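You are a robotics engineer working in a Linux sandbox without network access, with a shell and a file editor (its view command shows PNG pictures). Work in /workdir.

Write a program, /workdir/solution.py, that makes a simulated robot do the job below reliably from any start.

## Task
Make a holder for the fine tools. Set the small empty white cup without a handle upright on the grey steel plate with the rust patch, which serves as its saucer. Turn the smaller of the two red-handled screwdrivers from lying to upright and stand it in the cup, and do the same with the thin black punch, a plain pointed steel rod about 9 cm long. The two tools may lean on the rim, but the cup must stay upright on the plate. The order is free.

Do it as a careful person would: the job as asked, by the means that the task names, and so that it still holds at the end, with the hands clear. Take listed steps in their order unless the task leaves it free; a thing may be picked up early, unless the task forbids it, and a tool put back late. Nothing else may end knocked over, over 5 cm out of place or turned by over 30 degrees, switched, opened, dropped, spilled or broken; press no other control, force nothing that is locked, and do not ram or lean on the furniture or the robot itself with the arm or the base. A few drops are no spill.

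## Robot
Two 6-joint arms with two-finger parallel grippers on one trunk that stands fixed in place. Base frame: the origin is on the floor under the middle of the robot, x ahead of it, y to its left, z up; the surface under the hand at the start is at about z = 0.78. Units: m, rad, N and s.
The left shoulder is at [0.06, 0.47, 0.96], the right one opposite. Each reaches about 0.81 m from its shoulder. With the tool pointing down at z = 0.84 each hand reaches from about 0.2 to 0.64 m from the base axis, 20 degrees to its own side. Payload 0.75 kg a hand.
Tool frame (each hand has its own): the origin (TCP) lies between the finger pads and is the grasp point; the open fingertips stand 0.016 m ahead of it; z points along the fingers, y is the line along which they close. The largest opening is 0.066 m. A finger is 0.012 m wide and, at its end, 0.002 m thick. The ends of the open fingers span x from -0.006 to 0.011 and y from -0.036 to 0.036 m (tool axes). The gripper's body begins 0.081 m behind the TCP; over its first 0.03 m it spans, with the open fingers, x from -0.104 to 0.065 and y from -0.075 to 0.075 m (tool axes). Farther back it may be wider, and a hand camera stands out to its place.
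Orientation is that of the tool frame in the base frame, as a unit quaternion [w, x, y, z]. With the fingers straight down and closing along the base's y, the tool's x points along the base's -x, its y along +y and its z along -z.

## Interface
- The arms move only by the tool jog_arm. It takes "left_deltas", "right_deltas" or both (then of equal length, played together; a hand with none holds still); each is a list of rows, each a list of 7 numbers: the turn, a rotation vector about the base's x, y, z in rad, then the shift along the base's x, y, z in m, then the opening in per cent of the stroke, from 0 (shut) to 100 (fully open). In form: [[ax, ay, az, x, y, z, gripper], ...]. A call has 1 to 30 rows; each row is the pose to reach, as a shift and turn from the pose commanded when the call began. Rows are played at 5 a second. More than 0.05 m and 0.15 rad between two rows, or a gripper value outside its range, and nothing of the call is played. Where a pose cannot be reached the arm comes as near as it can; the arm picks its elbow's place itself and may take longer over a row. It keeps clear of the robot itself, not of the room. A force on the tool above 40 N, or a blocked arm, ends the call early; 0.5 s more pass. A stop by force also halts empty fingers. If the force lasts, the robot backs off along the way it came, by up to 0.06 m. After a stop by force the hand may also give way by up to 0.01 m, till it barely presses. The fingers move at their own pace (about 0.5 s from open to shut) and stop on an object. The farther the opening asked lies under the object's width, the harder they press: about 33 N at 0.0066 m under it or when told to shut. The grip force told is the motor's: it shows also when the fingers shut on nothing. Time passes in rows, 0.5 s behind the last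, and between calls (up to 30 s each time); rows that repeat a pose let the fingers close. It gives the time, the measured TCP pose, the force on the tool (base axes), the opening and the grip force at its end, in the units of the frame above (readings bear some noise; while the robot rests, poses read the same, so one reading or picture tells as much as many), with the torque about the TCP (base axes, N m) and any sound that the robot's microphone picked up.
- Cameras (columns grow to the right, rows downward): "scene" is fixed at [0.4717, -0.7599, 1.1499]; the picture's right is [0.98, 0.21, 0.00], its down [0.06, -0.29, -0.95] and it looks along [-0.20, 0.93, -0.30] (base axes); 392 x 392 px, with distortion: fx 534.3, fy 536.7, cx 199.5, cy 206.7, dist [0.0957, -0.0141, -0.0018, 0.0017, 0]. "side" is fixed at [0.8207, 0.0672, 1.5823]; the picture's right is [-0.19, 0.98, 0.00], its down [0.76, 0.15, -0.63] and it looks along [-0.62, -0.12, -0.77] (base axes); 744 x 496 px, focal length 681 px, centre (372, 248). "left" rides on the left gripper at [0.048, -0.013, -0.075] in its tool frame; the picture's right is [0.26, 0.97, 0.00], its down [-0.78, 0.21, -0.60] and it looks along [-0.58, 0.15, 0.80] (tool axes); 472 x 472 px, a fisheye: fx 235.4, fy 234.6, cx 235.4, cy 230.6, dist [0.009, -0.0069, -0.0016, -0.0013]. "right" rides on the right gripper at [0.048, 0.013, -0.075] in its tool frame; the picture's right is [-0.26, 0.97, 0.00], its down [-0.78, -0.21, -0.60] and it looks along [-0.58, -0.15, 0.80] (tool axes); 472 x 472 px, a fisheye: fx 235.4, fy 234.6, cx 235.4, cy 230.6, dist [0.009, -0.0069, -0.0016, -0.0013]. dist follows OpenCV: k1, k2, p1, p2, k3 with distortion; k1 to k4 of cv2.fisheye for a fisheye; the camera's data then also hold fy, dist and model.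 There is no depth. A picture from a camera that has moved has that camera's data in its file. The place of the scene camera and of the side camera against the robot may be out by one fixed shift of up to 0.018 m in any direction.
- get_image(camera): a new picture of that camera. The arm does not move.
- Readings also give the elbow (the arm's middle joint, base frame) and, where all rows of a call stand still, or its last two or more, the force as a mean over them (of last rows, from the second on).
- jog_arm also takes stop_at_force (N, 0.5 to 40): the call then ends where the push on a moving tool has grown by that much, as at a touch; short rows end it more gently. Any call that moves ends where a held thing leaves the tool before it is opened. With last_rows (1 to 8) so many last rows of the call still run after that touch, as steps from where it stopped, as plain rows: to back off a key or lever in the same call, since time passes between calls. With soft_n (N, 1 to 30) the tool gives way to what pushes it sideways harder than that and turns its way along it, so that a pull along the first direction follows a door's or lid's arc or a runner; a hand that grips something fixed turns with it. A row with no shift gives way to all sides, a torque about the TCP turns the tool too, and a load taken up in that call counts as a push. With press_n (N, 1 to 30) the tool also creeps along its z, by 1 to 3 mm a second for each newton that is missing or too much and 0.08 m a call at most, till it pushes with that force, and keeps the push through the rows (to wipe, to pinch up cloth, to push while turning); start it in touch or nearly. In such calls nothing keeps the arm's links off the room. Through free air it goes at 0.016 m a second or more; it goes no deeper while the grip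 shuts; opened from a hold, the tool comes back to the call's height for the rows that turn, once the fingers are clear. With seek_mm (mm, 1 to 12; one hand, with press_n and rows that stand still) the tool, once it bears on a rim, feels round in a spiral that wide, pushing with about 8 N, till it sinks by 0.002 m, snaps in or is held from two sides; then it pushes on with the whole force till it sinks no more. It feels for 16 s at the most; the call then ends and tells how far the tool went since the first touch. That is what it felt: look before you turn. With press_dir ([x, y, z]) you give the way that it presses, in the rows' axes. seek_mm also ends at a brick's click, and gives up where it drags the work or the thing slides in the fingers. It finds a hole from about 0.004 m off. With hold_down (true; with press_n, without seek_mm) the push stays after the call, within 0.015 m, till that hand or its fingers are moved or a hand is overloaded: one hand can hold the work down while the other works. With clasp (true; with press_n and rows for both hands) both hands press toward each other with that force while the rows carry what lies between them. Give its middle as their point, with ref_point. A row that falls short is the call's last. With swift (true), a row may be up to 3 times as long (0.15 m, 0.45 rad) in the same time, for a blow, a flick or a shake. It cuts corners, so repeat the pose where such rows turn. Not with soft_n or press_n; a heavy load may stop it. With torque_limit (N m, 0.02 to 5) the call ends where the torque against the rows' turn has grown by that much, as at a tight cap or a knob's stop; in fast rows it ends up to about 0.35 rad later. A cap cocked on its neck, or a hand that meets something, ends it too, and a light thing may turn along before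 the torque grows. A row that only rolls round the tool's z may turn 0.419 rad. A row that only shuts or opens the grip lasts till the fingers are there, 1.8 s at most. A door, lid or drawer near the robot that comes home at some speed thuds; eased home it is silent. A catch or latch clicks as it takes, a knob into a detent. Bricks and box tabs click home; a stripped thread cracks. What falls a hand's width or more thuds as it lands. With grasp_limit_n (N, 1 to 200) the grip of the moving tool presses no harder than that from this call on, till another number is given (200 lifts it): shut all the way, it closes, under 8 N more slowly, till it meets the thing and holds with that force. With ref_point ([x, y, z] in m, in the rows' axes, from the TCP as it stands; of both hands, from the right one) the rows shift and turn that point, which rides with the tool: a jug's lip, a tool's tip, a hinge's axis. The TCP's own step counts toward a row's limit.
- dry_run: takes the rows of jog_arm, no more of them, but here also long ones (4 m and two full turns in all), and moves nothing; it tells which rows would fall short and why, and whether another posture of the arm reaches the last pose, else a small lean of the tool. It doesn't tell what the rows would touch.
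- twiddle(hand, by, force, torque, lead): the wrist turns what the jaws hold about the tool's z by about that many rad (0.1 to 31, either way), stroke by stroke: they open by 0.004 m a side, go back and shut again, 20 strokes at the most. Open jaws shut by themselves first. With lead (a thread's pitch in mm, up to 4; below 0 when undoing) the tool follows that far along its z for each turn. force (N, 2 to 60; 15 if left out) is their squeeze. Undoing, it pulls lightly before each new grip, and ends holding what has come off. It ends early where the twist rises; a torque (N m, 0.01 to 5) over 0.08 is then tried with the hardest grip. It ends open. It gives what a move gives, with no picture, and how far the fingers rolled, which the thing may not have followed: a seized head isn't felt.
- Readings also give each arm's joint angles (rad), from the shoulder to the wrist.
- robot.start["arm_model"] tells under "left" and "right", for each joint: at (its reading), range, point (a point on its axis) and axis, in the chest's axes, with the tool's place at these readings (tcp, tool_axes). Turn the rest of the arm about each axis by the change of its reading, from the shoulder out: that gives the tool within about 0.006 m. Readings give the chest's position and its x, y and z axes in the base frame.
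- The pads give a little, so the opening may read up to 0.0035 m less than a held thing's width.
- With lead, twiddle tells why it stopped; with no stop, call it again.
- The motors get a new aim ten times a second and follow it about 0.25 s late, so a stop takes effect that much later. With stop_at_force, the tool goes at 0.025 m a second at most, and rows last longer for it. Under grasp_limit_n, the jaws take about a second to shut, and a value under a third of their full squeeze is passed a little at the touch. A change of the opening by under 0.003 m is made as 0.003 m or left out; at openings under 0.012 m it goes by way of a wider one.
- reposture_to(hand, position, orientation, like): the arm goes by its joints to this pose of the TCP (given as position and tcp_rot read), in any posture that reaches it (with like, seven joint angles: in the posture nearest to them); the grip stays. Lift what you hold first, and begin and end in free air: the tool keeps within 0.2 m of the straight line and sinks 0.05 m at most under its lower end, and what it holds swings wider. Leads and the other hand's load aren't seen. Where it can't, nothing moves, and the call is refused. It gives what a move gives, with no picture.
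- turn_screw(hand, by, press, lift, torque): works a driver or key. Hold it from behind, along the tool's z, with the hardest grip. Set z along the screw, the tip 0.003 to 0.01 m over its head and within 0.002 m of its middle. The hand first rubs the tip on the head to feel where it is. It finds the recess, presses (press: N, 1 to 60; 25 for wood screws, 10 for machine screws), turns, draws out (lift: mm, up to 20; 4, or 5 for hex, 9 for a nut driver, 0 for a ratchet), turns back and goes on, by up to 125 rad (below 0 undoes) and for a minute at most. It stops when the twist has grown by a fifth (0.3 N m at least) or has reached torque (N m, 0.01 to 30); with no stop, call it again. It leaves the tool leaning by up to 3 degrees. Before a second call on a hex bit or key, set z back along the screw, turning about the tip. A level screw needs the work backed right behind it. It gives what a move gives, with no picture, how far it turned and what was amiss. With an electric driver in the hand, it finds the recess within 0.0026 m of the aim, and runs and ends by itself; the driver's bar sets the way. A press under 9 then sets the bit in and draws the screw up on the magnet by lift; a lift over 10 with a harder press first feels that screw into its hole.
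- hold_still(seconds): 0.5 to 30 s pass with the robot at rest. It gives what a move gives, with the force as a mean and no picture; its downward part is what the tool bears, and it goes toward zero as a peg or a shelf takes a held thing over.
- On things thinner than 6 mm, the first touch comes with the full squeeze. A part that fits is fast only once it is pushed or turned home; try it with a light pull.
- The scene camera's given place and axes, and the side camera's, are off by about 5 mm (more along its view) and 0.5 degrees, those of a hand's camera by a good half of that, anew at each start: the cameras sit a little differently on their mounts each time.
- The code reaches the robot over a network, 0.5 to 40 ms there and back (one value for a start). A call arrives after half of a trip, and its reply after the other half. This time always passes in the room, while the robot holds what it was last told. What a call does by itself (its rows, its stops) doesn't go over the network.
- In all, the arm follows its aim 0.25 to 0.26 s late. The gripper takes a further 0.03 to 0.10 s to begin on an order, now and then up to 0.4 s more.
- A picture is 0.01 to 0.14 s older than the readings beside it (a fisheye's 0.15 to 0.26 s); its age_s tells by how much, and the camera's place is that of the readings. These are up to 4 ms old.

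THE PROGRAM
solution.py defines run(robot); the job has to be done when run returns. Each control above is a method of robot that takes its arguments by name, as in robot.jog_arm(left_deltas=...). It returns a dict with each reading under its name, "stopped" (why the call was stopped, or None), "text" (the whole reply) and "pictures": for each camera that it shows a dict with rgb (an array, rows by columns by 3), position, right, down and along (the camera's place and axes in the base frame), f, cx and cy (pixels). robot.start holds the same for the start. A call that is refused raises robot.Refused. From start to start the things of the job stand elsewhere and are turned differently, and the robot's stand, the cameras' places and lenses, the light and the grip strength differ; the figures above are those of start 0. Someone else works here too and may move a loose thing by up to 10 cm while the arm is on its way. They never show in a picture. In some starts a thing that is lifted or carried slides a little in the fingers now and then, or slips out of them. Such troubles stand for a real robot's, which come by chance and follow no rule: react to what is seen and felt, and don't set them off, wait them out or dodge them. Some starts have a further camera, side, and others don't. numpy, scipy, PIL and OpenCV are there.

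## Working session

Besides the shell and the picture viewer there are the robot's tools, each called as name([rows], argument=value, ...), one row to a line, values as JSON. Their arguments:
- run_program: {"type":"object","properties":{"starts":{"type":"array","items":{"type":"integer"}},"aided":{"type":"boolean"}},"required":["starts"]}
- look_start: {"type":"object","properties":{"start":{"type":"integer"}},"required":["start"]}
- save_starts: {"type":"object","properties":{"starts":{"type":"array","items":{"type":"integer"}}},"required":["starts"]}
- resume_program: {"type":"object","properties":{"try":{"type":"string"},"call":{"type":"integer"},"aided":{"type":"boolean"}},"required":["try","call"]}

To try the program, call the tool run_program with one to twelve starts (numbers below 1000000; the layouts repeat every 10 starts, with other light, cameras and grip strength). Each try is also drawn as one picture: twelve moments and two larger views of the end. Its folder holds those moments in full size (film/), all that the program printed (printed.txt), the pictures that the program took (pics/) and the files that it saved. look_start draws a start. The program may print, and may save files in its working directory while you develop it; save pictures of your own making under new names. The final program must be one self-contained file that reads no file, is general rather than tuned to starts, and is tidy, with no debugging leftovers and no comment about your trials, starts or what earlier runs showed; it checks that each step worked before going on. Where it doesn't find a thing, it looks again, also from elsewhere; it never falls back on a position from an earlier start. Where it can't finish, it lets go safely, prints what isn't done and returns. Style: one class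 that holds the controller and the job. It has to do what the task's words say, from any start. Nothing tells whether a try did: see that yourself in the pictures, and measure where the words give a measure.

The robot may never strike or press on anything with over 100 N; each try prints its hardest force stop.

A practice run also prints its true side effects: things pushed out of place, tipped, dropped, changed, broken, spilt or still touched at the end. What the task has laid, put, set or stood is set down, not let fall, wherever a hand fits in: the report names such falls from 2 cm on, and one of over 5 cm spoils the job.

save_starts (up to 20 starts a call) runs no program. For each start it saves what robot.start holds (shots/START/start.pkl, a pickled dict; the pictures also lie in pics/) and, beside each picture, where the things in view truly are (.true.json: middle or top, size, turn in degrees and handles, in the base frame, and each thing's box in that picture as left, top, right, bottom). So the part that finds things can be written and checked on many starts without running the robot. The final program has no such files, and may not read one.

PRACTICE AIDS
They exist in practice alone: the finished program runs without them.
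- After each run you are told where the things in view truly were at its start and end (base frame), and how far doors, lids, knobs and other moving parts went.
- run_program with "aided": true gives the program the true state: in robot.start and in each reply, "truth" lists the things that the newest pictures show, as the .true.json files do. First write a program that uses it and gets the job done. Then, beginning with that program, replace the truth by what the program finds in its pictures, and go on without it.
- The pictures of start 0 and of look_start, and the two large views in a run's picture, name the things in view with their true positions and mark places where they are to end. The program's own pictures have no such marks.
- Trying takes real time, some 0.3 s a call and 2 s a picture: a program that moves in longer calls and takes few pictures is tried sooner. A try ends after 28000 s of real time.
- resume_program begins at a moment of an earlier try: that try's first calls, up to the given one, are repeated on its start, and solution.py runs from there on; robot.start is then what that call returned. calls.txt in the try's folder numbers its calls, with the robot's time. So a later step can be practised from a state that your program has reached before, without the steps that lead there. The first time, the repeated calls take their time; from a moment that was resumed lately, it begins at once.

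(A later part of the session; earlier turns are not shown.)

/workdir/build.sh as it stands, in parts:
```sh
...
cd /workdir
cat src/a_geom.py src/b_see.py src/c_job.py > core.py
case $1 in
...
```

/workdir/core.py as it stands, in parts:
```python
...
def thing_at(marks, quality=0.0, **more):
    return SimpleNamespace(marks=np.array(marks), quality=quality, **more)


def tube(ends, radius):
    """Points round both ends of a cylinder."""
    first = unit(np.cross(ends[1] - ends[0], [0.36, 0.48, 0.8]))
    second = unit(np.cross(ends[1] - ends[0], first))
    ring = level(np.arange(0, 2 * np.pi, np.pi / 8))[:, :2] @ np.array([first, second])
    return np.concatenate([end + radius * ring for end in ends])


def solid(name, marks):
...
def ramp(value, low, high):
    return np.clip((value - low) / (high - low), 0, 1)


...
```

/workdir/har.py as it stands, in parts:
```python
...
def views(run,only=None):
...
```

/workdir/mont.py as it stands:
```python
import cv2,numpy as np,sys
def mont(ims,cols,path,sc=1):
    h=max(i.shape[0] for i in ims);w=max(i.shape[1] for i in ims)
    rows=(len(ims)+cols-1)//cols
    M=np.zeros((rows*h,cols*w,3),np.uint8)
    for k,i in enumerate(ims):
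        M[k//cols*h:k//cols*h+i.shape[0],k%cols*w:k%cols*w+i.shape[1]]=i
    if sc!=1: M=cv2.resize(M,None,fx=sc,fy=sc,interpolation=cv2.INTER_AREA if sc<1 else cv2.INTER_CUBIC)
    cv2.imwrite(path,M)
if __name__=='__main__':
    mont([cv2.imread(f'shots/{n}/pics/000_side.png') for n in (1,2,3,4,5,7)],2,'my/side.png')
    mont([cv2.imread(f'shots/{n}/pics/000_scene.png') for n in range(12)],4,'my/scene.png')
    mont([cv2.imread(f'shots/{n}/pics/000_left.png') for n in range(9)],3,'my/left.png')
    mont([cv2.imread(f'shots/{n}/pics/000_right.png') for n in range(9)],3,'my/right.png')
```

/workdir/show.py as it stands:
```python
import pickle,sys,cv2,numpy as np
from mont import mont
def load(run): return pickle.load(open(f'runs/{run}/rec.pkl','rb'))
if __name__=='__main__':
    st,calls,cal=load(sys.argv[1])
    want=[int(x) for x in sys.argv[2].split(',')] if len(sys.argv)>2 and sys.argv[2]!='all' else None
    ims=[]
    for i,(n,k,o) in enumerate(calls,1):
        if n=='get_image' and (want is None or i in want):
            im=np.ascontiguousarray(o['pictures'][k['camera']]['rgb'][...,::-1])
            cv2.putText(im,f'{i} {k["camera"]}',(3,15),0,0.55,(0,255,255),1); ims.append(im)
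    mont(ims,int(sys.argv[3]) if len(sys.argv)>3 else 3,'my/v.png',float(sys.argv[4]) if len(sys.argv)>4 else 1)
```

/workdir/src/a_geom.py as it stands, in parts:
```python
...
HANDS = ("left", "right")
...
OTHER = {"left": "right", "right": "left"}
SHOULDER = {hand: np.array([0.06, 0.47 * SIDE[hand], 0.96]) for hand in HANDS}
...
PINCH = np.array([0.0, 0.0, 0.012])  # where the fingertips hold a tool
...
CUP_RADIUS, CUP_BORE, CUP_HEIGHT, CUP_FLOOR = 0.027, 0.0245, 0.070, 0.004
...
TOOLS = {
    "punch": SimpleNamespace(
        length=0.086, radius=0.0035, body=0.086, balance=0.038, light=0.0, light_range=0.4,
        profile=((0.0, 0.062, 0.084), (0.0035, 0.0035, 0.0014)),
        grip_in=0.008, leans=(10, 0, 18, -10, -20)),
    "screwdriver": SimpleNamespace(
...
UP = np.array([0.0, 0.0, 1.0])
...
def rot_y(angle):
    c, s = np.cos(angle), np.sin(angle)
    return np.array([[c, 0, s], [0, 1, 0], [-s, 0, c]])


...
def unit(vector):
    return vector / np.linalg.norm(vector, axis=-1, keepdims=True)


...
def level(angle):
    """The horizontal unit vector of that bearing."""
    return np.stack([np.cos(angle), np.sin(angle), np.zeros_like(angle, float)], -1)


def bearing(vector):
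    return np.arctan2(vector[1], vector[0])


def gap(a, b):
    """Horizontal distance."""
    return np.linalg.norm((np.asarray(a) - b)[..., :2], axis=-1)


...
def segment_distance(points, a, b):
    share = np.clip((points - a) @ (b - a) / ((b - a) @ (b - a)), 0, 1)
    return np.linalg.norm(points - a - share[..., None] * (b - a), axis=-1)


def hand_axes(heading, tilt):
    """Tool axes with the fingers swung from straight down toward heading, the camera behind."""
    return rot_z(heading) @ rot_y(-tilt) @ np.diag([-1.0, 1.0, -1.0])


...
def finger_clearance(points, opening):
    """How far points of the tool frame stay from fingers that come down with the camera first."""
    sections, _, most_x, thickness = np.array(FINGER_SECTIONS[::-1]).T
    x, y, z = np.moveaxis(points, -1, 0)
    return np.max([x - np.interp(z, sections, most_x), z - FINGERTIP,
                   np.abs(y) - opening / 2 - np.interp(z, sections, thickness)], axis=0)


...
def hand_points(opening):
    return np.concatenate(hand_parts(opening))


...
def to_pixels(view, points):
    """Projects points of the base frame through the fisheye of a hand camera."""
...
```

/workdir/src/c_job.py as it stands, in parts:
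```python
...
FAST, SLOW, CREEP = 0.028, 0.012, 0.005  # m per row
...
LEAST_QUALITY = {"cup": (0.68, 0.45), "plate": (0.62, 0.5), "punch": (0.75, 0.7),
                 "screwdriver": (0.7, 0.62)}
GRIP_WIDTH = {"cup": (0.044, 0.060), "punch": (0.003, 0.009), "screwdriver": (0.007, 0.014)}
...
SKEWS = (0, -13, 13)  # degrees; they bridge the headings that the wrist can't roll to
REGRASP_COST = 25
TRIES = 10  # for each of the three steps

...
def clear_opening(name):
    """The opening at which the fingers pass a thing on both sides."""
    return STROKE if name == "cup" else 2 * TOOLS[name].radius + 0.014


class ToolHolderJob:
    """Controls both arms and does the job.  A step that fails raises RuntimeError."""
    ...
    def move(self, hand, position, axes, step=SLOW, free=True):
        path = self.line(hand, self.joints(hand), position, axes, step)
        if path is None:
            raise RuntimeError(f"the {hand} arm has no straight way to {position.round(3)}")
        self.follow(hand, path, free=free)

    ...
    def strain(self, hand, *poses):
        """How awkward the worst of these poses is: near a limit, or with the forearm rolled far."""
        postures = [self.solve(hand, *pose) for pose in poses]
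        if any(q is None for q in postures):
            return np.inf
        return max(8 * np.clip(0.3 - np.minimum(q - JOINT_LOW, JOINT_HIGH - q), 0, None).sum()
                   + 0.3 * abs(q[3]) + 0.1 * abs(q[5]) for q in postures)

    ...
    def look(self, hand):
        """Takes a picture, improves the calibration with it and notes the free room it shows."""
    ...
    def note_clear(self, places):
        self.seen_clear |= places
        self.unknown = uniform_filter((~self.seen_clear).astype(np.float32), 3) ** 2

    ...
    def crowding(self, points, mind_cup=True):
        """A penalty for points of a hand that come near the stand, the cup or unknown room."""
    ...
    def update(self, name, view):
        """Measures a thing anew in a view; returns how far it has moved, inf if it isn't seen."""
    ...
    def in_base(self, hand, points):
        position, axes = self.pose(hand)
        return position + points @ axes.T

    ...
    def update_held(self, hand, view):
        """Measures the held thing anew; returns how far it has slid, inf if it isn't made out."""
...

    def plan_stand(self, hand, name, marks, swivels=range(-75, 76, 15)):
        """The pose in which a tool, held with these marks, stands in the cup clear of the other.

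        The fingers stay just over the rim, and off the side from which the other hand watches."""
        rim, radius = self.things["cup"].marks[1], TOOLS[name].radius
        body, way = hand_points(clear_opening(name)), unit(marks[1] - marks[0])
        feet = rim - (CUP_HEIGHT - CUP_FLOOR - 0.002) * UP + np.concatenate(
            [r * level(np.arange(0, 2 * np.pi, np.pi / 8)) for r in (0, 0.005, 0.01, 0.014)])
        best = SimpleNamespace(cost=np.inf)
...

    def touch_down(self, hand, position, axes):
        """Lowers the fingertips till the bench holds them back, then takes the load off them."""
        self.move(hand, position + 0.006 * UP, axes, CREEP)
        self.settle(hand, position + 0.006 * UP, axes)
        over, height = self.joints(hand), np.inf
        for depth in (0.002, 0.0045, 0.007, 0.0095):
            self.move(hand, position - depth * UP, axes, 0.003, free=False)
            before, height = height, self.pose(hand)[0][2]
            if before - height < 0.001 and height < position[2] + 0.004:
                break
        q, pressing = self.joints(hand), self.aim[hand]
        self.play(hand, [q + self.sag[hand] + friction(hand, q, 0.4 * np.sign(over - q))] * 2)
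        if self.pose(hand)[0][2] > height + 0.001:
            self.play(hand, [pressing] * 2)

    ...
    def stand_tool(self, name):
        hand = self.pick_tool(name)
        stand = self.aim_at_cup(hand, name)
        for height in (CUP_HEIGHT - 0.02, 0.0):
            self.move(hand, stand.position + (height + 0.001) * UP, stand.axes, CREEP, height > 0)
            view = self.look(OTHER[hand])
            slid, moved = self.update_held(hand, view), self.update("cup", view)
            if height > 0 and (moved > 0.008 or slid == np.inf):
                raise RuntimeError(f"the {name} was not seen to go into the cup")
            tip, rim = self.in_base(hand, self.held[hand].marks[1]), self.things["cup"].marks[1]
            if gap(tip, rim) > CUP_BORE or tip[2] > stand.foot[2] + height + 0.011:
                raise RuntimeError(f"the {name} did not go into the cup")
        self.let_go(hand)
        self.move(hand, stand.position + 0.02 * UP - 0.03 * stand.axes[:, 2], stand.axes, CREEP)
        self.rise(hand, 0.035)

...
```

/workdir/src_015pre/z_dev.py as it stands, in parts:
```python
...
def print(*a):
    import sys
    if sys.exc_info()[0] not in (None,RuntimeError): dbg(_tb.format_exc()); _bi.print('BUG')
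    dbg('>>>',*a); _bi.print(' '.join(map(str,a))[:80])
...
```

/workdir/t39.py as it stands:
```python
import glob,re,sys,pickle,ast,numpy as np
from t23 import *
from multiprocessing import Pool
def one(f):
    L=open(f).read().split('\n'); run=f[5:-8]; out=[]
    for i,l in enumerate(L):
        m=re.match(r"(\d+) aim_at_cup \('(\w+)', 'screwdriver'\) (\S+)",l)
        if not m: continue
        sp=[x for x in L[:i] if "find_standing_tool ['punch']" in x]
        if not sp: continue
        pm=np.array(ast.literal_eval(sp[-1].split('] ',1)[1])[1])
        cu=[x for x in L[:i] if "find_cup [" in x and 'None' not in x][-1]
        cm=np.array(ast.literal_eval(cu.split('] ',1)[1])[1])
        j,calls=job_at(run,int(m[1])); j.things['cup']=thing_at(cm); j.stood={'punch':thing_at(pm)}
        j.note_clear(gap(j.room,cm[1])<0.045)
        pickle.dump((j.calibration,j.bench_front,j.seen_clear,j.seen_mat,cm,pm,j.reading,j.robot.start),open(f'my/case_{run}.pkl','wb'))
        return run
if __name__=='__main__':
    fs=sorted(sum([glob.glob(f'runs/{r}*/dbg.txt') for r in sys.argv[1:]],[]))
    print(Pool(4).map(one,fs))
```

```bash
cd /workdir && cat show2.py | head -30; ls runs/015_start316/film | head -20; grep -n "find_standing_tool\|find_cup" runs/015_start316/dbg.txt | sed -n '8,24p' | cut -c1-170;  python3 - <<'EOF'
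from har import *
ims=[]
for run,ids in (('015_start306',(88,90,104)),('015_start316',(88,90,103))):
    for v in views(run,set(ids)):
        c=to_pixels(v,np.array([0.356,-0.18,0.87])).astype(int); c=np.clip(c,80,390)
        ims.append(cv2.resize(v.rgb[c[1]-80:c[1]+80,c[0]-80:c[0]+80,::-1],None,fx=3,fy=3,interpolation=cv2.INTER_CUBIC))
mont(ims,3,'my/v.png',1)
EOF
```

```text
import sys,cv2,numpy as np
from show import load
from mont import mont
# usage: show2.py cols scale run:ids run:ids ...
ims=[]
for a in sys.argv[3:]:
    run,ids=a.split(':'); st,calls,cal=load(run)
    for i in map(int,ids.split(',')):
        n,k,o=calls[i-1]
        im=np.ascontiguousarray(o['pictures'][k['camera']]['rgb'][...,::-1])
        cv2.putText(im,f'{run[-7:]} {i} {k["camera"]}',(3,465),0,0.6,(0,255,255),1); ims.append(im)
mont(ims,int(sys.argv[1]),'my/v.png',float(sys.argv[2]))
00_0s.png
01_19s.png
02_49s.png
03_68s.png
04_89s.png
05_114s.png
06_136s.png
07_174s.png
08_213s.png
09_255s.png
10_303s.png
11_349s.png
26:      find_cup [0.0] (0.84, [[0.3383, -0.3344, 0.7764], [0.338, -0.3351, 0.8464]])
54:      find_cup [0.015] (0.97, [[0.34, -0.3323, 0.78], [0.34, -0.3323, 0.85]])
55:      find_cup [0.15] (0.97, [[0.34, -0.3323, 0.78], [0.34, -0.3323, 0.85]])
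63:      find_cup [0.015] (0.97, [[0.3405, -0.3323, 0.78], [0.3405, -0.3323, 0.85]])
64:      find_cup [0.15] (0.97, [[0.3405, -0.3323, 0.78], [0.3405, -0.3323, 0.85]])
68:      find_cup [0.015] (0.96, [[0.3398, -0.3321, 0.7807], [0.3398, -0.3321, 0.8507]])
69:      find_cup [0.15] (0.96, [[0.3398, -0.3321, 0.7807], [0.3398, -0.3321, 0.8507]])
74:      find_cup [0.015] (0.95, [[0.3401, -0.3318, 0.7802], [0.3401, -0.3318, 0.8502]])
75:      find_cup [0.15] (0.95, [[0.3401, -0.3318, 0.7802], [0.3401, -0.3318, 0.8502]])
93:      find_cup [0.015] (0.93, [[0.3558, -0.1808, 0.788], [0.3558, -0.1808, 0.858]])
94:      find_cup [0.15] (0.93, [[0.3558, -0.1808, 0.788], [0.3558, -0.1808, 0.858]])
127:      find_cup [0.015] (0.9, [[0.3566, -0.1813, 0.7872], [0.3566, -0.1813, 0.8572]])
128:      find_cup [0.15] (0.9, [[0.3566, -0.1813, 0.7872], [0.3566, -0.1813, 0.8572]])
135:      find_cup [0.015] (0.91, [[0.3562, -0.1811, 0.7874], [0.3562, -0.1811, 0.8574]])
136:      find_cup [0.15] (0.91, [[0.3562, -0.1811, 0.7874], [0.3562, -0.1811, 0.8574]])
142:      find_cup [0.015] (0.8, [[0.3559, -0.1807, 0.788], [0.3553, -0.1813, 0.858]])
143:      find_cup [0.15] (0.8, [[0.3559, -0.1807, 0.788], [0.3553, -0.1813, 0.858]])
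```

View /workdir/my/v.png

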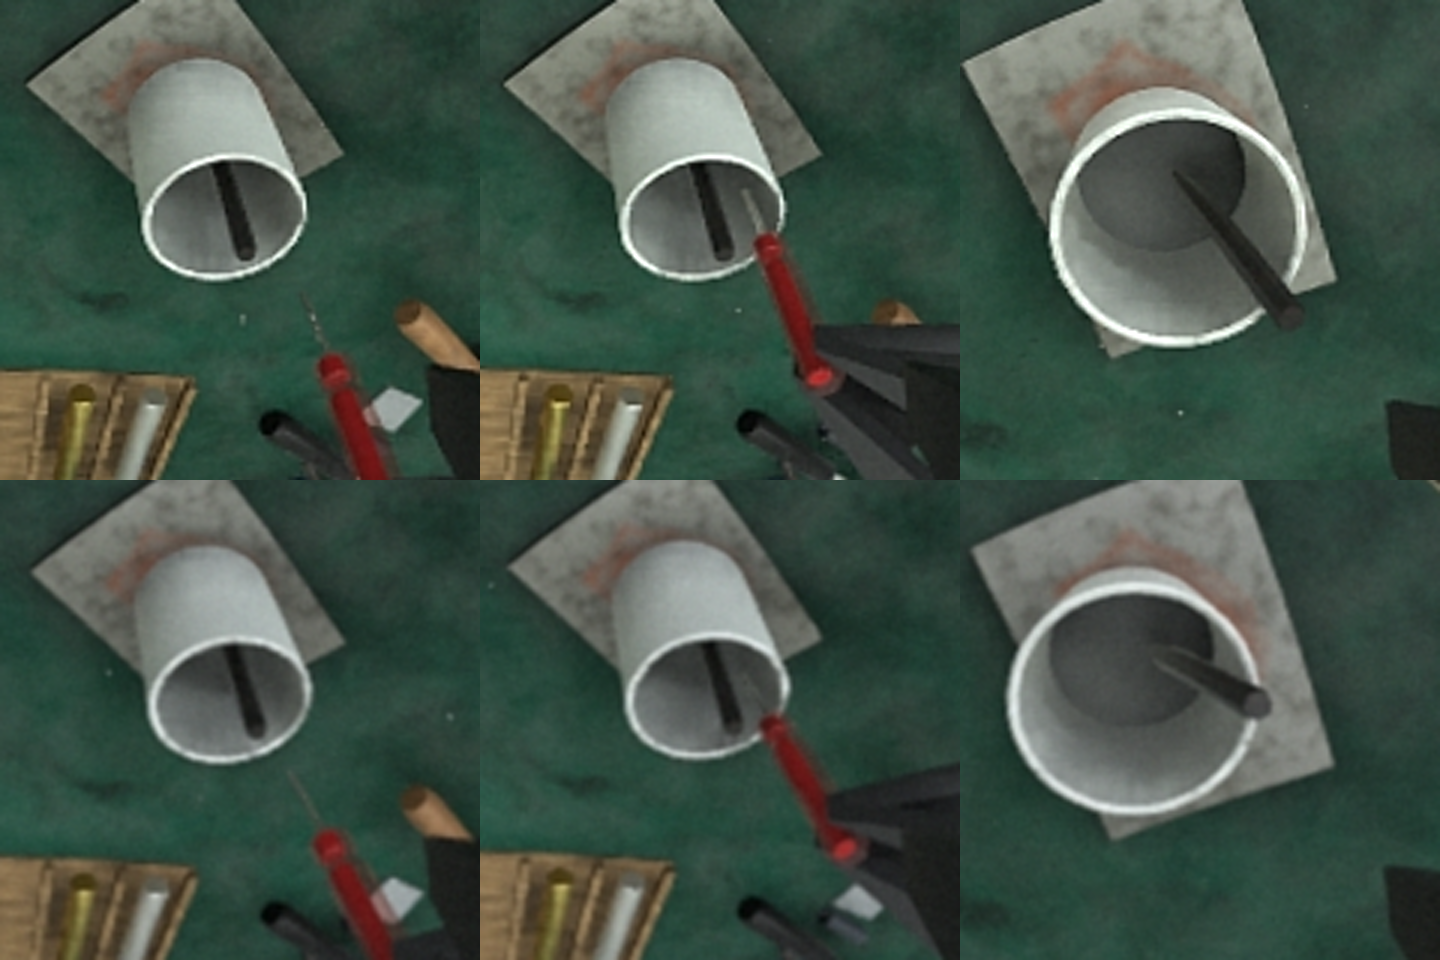

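```bash
cd /workdir && cp -r src src_015 && python3 t39.py 015 | cut -c1-200 && python3 - <<'EOF'
p='src/c_job.py'; s=open(p).read()
old=s[s.index('    def plan_stand(self'):s.index('    def touch_down(self')]
new='''    def tightness(self, name, marks, axes, feet):
        """A cost for each foot: how near tool and fingers pass the wall and the standing tool."""
        kind, rim = TOOLS[name], self.things["cup"].marks[1]
        lengths = np.linspace(0, CUP_HEIGHT, 15)
        radii = np.interp(kind.length - lengths, *kind.profile)
        shafts = feet[:, None] - lengths[:, None] * (axes @ unit(marks[1] - marks[0]))
        rooms = [(CUP_BORE - 0.002 - gap(shafts, rim) - radii).min(1)]
        for other, tool in self.stood.items():
            swept = shafts + np.linspace(0, TOOLS[other].length, 10)[:, None, None, None] * UP
            butt = (tool.marks[0] - feet) @ axes + marks[1]
            rooms += [(segment_distance(swept, *tool.marks) - radii).min((0, 2)) - 0.001,
                      finger_clearance(butt, 2 * kind.radius) - TOOLS[other].radius]
        return 50 * gap(feet, rim) + sum(14 * ramp(room, 0.009, -0.002) ** 2 for room in rooms)

    def plan_stand(self, hand, name, marks, swivels=range(-75, 76, 15)):
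        """The pose in which a tool, held with these marks, stands in the cup clear of the other.

        The fingers stay just over the rim, and off the side from which the other hand watches.
        The first tool leans enough to tip onto the rim, where it leaves room for the second."""
        rim, body = self.things["cup"].marks[1], hand_points(clear_opening(name))
        feet = rim - (CUP_HEIGHT - CUP_FLOOR - 0.002) * UP + np.concatenate(
            [r * level(np.arange(0, 2 * np.pi, np.pi / 8)) for r in (0, 0.005, 0.009, 0.012, 0.015)])
        way, best = marks[1] - marks[0], SimpleNamespace(cost=np.inf)
        for swivel, lean in product(swivels, (10, 4, -4, -10)):
            heading = bearing(rim - SHOULDER[hand]) + np.radians(swivel)
            axes = hand_axes(heading, np.arctan2(way[0], way[2]) - np.radians(lean))
            tightness = self.tightness(name, marks, axes, feet)
            position = feet[tightness.argmin()] - axes @ marks[1]
            cost = self.strain(hand, (position, axes), (position + (CUP_HEIGHT + 0.012) * UP, axes))
            if cost < best.cost:
                points = body @ axes.T + position
                short = (rim[2] + 0.002 - points[gap(points, rim) < CUP_RADIUS + 0.008, 2]).max(
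                    initial=0)
                position, points = position + short * UP, points + short * UP
                cost += self.crowding(points, mind_cup=False) + tightness.min()
                cost += 0.05 * (10 - lean) + 3 * (lean < 10 and not self.stood)
                cost += 400 * short if short < 0.009 else np.inf
                cost += 3 * ramp(level(heading) @ unit(rim - SHOULDER[OTHER[hand]]), 0.2, 0.9)
                if cost < best.cost:
                    best = SimpleNamespace(cost=cost, position=position, axes=axes, swivel=swivel,
                                           foot=position + axes @ marks[1])
        return best

'''
s=s.replace(old,new); open(p,'w').write(s)
EOF
./build.sh dev; cat > t40.py <<'EOF'
import glob,sys,pickle,time
from har import *
def load(f):
    cal,fr,sc,sm,cm,pm,rd,st=pickle.load(open(f,'rb'))
    j=ToolHolderJob(SimpleNamespace(start=st)); j.calibration=cal; j.bench_front=fr; j.seen_mat=sm; j.note_clear(sc); j.reading=rd
    j.things['cup']=thing_at(cm); j.stood={'punch':thing_at(pm)}
    return j,cm,pm
def marks_for(name,lean):
    k=TOOLS[name]; return PINCH+np.outer(np.array([0,k.length])-k.grip_in,rot_y(-np.radians(lean))[:,0])
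def desc(j,hand,name,lean,cm,pm):
    mk=marks_for(name,lean); s=j.plan_stand(hand,name,mk)
    if s.cost==np.inf: return '   -   '
    t=np.degrees(np.arccos(-s.axes[2,2])); o=f"{hand[0]}{name[0]} c{s.cost:4.1f} sw{s.swivel:3d} L{90-lean-t:3.0f}"
    k=TOOLS[name]; L=np.linspace(0,0.07,15); rad=np.interp(k.length-L,*k.profile); sh=s.foot-L[:,None]*(s.axes@unit(mk[1]-mk[0]))
    o+=" w%2.0f"%(1000*(CUP_BORE-gap(sh,cm[1])-rad).min())
    if j.stood:
        o+=" p%2.0f f%2.0f"%(1000*((segment_distance(sh+np.linspace(0,.09,19)[:,None,None]*UP,*pm)-rad).min()-0.0035),1000*(finger_clearance((pm[0]-s.position)@s.axes,0.012)-0.0035))
    return o
if __name__=='__main__':
  for f in sorted(glob.glob('my/case_*.pkl')):
    if len(sys.argv)>1 and not any(a in f for a in sys.argv[1:]): continue
    j,cm,pm=load(f); t0=time.time(); out=[desc(j,h,'screwdriver',20,cm,pm) for h in HANDS]; t1=time.time()-t0
    j.stood={}; out+=[desc(j,h,'punch',10,cm,pm) for h in HANDS]
    print(f[8:-4].replace('start',''),'r%2.0f'%(1000*gap(pm[0],cm[1])),' | '.join(out))
  print(t1)
EOF
python3 t40.py | cut -c1-200
```

```text
['015_start301', '015_start302', '015_start304', '015_start306', '015_start307', '015_start308', '015_start309', '015_start314', '015_start316']
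010_6 r 4 ls c12.8 sw-30 L -4 w 6 p 6 f 2 | rs c 5.5 sw 60 L -4 w 6 p 6 f 8 | lp c 2.5 sw-30 L 10 w14 | rp c 0.9 sw 60 L 10 w11
013_100 r22 ls c 1.8 sw 30 L 10 w10 p 7 f11 | rs c 1.3 sw 60 L 10 w12 p 6 f12 | lp c 1.6 sw-30 L 10 w14 | rp c 1.2 sw 45 L 10 w14
013_101 r24 ls c 3.5 sw 15 L-10 w 9 p 6 f10 | rs c 1.3 sw 45 L 10 w11 p 6 f10 | lp c 2.0 sw-30 L 10 w13 | rp c 1.0 sw 45 L 10 w13
013_102 r24 ls c 4.6 sw 15 L-10 w11 p 3 f14 | rs c 2.3 sw 30 L 10 w10 p 4 f 9 | lp c 3.4 sw-15 L 10 w13 | rp c 1.0 sw 45 L 10 w14
013_103 r25 ls c 1.6 sw-30 L 10 w11 p 6 f11 | rs c 2.1 sw-30 L 10 w11 p 7 f15 | lp c 1.8 sw-30 L 10 w14 | rp c 1.1 sw 45 L 10 w14
013_104 r24 ls c 7.5 sw 15 L-10 w11 p 4 f10 | rs c 2.2 sw 45 L 10 w11 p 4 f10 | lp c 8.4 sw-15 L -4 w16 | rp c 1.0 sw 60 L 10 w13
013_105 r23 ls c 2.4 sw 30 L 10 w10 p 5 f 8 | rs c 1.8 sw 45 L  4 w10 p 6 f11 | lp c 1.7 sw 30 L 10 w14 | rp c 1.1 sw 45 L 10 w14
013_106 r27 ls c 3.0 sw 30 L -4 w16 p 6 f 9 | rs c 1.0 sw 75 L 10 w13 p 8 f10 | lp c 2.6 sw-30 L 10 w13 | rp c 0.9 sw 60 L 10 w12
013_107 r24 ls c 1.2 sw-30 L 10 w11 p 8 f10 | rs c 2.2 sw-30 L  4 w11 p 5 f 8 | lp c 1.5 sw-30 L 10 w14 | rp c 1.2 sw 30 L 10 w11
013_108 r24 ls c 5.6 sw 30 L-10 w11 p 4 f11 | rs c 2.1 sw 45 L 10 w11 p 4 f10 | lp c 3.3 sw 15 L 10 w13 | rp c 1.0 sw 45 L 10 w13
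013_109 r28 ls c 3.5 sw 15 L-10 w11 p 4 f15 | rs c 1.9 sw 30 L 10 w10 p 4 f14 | lp c 1.7 sw-30 L 10 w14 | rp c 1.1 sw 60 L 10 w14
014_210 r26 ls c 1.4 sw-30 L 10 w11 p 5 f11 | rs c 2.8 sw-30 L 10 w11 p 4 f15 | lp c 1.3 sw-30 L 10 w14 | rp c 1.1 sw 45 L 10 w14
014_211 r27 ls c 3.8 sw 30 L -4 w11 p 5 f11 | rs c 1.2 sw 60 L 10 w11 p 6 f13 | lp c 2.0 sw-30 L 10 w13 | rp c 1.0 sw 45 L 10 w13
014_215 r23 ls c 1.3 sw-30 L 10 w11 p 7 f 9 | rs c 2.0 sw-30 L 10 w10 p 8 f12 | lp c 1.7 sw 30 L 10 w14 | rp c 1.1 sw 30 L 10 w14
014_216 r 3 ls c14.1 sw 15 L-10 w 5 p 5 f 2 | rs c 6.2 sw 60 L -4 w 5 p 5 f 8 | lp c 2.6 sw-30 L 10 w13 | rp c 0.9 sw 60 L 10 w12
014_217 r24 ls c 2.8 sw 30 L -4 w11 p 6 f10 | rs c 1.2 sw 60 L 10 w11 p 7 f10 | lp c 1.4 sw-30 L 10 w14 | rp c 1.0 sw 45 L 10 w14
014_218 r23 ls c 6.0 sw 30 L  4 w 8 p 7 f 9 | rs c 1.4 sw 75 L 10 w11 p 6 f 8 | lp c 3.3 sw 15 L 10 w13 | rp c 1.0 sw 45 L 10 w13
014_222 r25 ls c 4.2 sw 15 L-10 w11 p 4 f13 | rs c 1.5 sw 30 L 10 w10 p 6 f10 | lp c 3.4 sw-15 L 10 w13 | rp c 1.0 sw 45 L 10 w14
014_224 r24 ls c 7.1 sw 15 L-10 w11 p 5 f10 | rs c 2.0 sw 45 L 10 w11 p 4 f10 | lp c 8.6 sw-15 L -4 w16 | rp c 1.0 sw 60 L 10 w13
015_301 r23 ls c 4.5 sw 30 L-10 w10 p 5 f10 | rs c 1.8 sw 60 L 10 w11 p 4 f 9 | lp c 1.9 sw-30 L 10 w14 | rp c 1.1 sw 45 L 10 w13
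015_302 r24 ls c 4.7 sw 15 L 10 w11 p 3 f 9 | rs c 2.4 sw 45 L 10 w10 p 3 f 8 | lp c 3.2 sw-30 L 10 w14 | rp c 1.0 sw 45 L 10 w14
015_304 r27 ls c 7.6 sw-15 L -4 w 7 p 4 f10 | rs c 2.2 sw 30 L 10 w10 p 4 f12 | lp c 8.5 sw-15 L -4 w16 | rp c 1.0 sw 45 L 10 w14
015_306 r 3 ls c14.0 sw 15 L-10 w 5 p 5 f 2 | rs c 5.7 sw 60 L -4 w 6 p 5 f 7 | lp c 2.7 sw-30 L 10 w13 | rp c 0.9 sw 60 L 10 w12
015_307 r24 ls c 2.7 sw 15 L-10 w11 p 6 f 9 | rs c 1.4 sw 75 L 10 w11 p 5 f 8 | lp c 1.4 sw-30 L 10 w14 | rp c 1.1 sw 30 L 10 w11
015_308 r26 ls c 5.2 sw 30 L-10 w11 p 7 f 8 | rs c 1.2 sw 75 L 10 w11 p 7 f11 | lp c 3.3 sw 15 L 10 w13 | rp c 1.0 sw 45 L 10 w13
015_309 r25 ls c 3.8 sw 30 L -4 w11 p 4 f11 | rs c 1.5 sw 30 L 10 w10 p 6 f 9 | lp c 1.8 sw-30 L 10 w14 | rp c 1.3 sw 45 L 10 w14
015_314 r25 ls c 6.6 sw 15 L-10 w11 p 6 f10 | rs c 1.2 sw 75 L 10 w11 p 6 f 8 | lp c 8.5 sw-15 L -4 w16 | rp c 1.1 sw 45 L 10 w14
015_316 r 7 ls c11.3 sw-30 L -4 w 6 p 8 f 3 | rs c 2.7 sw 60 L -4 w 9 p 5 f 7 | lp c 2.5 sw-30 L 10 w13 | rp c 0.9 sw 60 L 10 w12
0.08223795890808105
```

```bash
cd /workdir && python3 - <<'EOF'
p='src/c_job.py'; s=open(p).read()
old=s[s.index('    def tightness(self'):s.index('    def plan_stand(self')]
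new='''    def tightness(self, name, marks, axes, feet):
        """For each foot, a cost for the room that a tool and its fingers lack on their way down."""
        kind, rim = TOOLS[name], self.things["cup"].marks[1]
        lengths = np.linspace(0, CUP_HEIGHT, 15)
        radii = np.interp(kind.length - lengths, *kind.profile)
        shafts = feet[:, None] - lengths[:, None] * (axes @ unit(marks[1] - marks[0]))
        lacks = [ROOM_TO_WALL + (gap(shafts, rim) + radii).max(1) - CUP_BORE]
        for other, tool in self.stood.items():
            swept = shafts + np.linspace(0, TOOLS[other].length, 10)[:, None, None, None] * UP
            butt, radius = (tool.marks[0] - feet) @ axes + marks[1], TOOLS[other].radius
            lacks += [ROOM_TO_TOOL + radius + (radii - segment_distance(swept, *tool.marks)).max((0, 2)),
                      ROOM_TO_FINGER + radius - finger_clearance(butt, 2 * kind.radius)]
        return 50 * gap(feet, rim) + sum(14 * ramp(lack, 0, 0.011) ** 2 for lack in lacks)

'''
new=new.replace('''            lacks += [ROOM_TO_TOOL + radius + (radii - segment_distance(swept, *tool.marks)).max((0, 2)),
                      ROOM_TO_FINGER + radius - finger_clearance(butt, 2 * kind.radius)]
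''','''            between = (segment_distance(swept, *tool.marks) - radii).min((0, 2))
            lacks += [ROOM_TO_TOOL + radius - between,
                      ROOM_TO_FINGER + radius - finger_clearance(butt, 2 * kind.radius)]
''')
s=s.replace(old,new)
s=s.replace('''REGRASP_COST = 25
''','''ROOM_TO_WALL, ROOM_TO_TOOL, ROOM_TO_FINGER = 0.011, 0.007, 0.009  # wanted in the cup
REGRASP_COST = 25
''')
s=s.replace('''        feet = rim - (CUP_HEIGHT - CUP_FLOOR - 0.002) * UP + np.concatenate(
            [r * level(np.arange(0, 2 * np.pi, np.pi / 8)) for r in (0, 0.005, 0.009, 0.012, 0.015)])
''','''        ring = level(np.arange(0, 2 * np.pi, np.pi / 8))
        feet = rim - (CUP_HEIGHT - CUP_FLOOR - 0.002) * UP + np.concatenate(
            [radius * ring for radius in (0, 0.005, 0.009, 0.012, 0.015)])
''')
old=s[s.index('        for height in (CUP_HEIGHT - 0.02, 0.0):'):s.index('            tip, rim = self.in_base(hand, self.held[hand].marks[1])')]
new='''        for height, entering in ((CUP_HEIGHT - 0.02, True), (0.018, False), (0.0, False)):
            self.move(hand, stand.position + (height + 0.001) * UP, stand.axes, CREEP, entering)
            view = self.look(OTHER[hand])
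            slid, moved = self.update_held(hand, view), self.update("cup", view)
            if entering and (moved > 0.008 or slid == np.inf):
                raise RuntimeError(f"the {name} was not seen to go into the cup")
'''
s=s.replace(old,new)
open(p,'w').write(s)
EOF
./build.sh dev; python3 lint.py | grep -v "kw once" | head; awk 'length>100' core.py | head; python3 t40.py 015_ 224 | cut -c1-200; grep -n ">>>\|!!" runs/015_start302/dbg.txt | cut -c1-260
```

```text
014_224 r24 ls c 7.4 sw 15 L-10 w11 p 5 f10 | rs c 2.3 sw 45 L 10 w11 p 4 f10 | lp c 8.6 sw-15 L -4 w16 | rp c 1.0 sw 60 L 10 w13
015_301 r23 ls c 4.7 sw 30 L-10 w10 p 5 f10 | rs c 2.1 sw 60 L 10 w11 p 4 f 9 | lp c 1.9 sw-30 L 10 w14 | rp c 1.1 sw 45 L 10 w13
015_302 r24 ls c 5.0 sw 15 L 10 w 8 p 6 f11 | rs c 2.6 sw 60 L 10 w 8 p 6 f11 | lp c 3.2 sw-30 L 10 w14 | rp c 1.0 sw 45 L 10 w14
015_304 r27 ls c 7.8 sw 15 L  4 w 9 p 6 f18 | rs c 2.5 sw 30 L 10 w10 p 4 f12 | lp c 8.5 sw-15 L -4 w16 | rp c 1.0 sw 45 L 10 w14
015_306 r 3 ls c14.2 sw 15 L-10 w 5 p 5 f 2 | rs c 5.9 sw 60 L -4 w 6 p 5 f 7 | lp c 2.7 sw-30 L 10 w13 | rp c 0.9 sw 60 L 10 w12
015_307 r24 ls c 2.8 sw 15 L-10 w11 p 6 f 9 | rs c 1.5 sw 75 L 10 w11 p 5 f 8 | lp c 1.4 sw-30 L 10 w14 | rp c 1.1 sw 30 L 10 w11
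015_308 r26 ls c 5.2 sw 30 L-10 w11 p 7 f 8 | rs c 1.2 sw 75 L 10 w11 p 7 f11 | lp c 3.3 sw 15 L 10 w13 | rp c 1.0 sw 45 L 10 w13
015_309 r25 ls c 4.1 sw 30 L -4 w11 p 4 f11 | rs c 1.5 sw 30 L 10 w10 p 6 f 9 | lp c 1.8 sw-30 L 10 w14 | rp c 1.3 sw 45 L 10 w14
015_314 r25 ls c 6.7 sw 15 L-10 w11 p 6 f10 | rs c 1.3 sw 75 L 10 w11 p 6 f 8 | lp c 8.5 sw-15 L -4 w16 | rp c 1.1 sw 45 L 10 w14
015_316 r 7 ls c11.3 sw-30 L -4 w 6 p 8 f 3 | rs c 2.9 sw 60 L -4 w 9 p 5 f 7 | lp c 2.5 sw-30 L 10 w13 | rp c 0.9 sw 60 L 10 w12
0.06981682777404785
126:  !! 53 jog_arm ['stopped in row 6 (right hand): the held thing left the tool; the commanded pose is now the measured one']
127:>>> stand_tool: the right arm stopped in row 6 (right hand): the held thing left the tool; the commanded pose is now the measured one
196:  !! 86 jog_arm ['stopped in row 8 (right hand): the held thing left the tool; the commanded pose is now the measured one']
197:>>> stand_tool: the right arm stopped in row 8 (right hand): the held thing left the tool; the commanded pose is now the measured one
265:  !! 118 jog_arm ['stopped in row 5 (right hand): the held thing left the tool; the commanded pose is now the measured one']
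266:>>> stand_tool: the right arm stopped in row 5 (right hand): the held thing left the tool; the commanded pose is now the measured one
484:>>> Done: the cup is on the plate and both tools stand in it.
```

```bash
cd /workdir && cp -r src src_016
```

```text
(no output)
```

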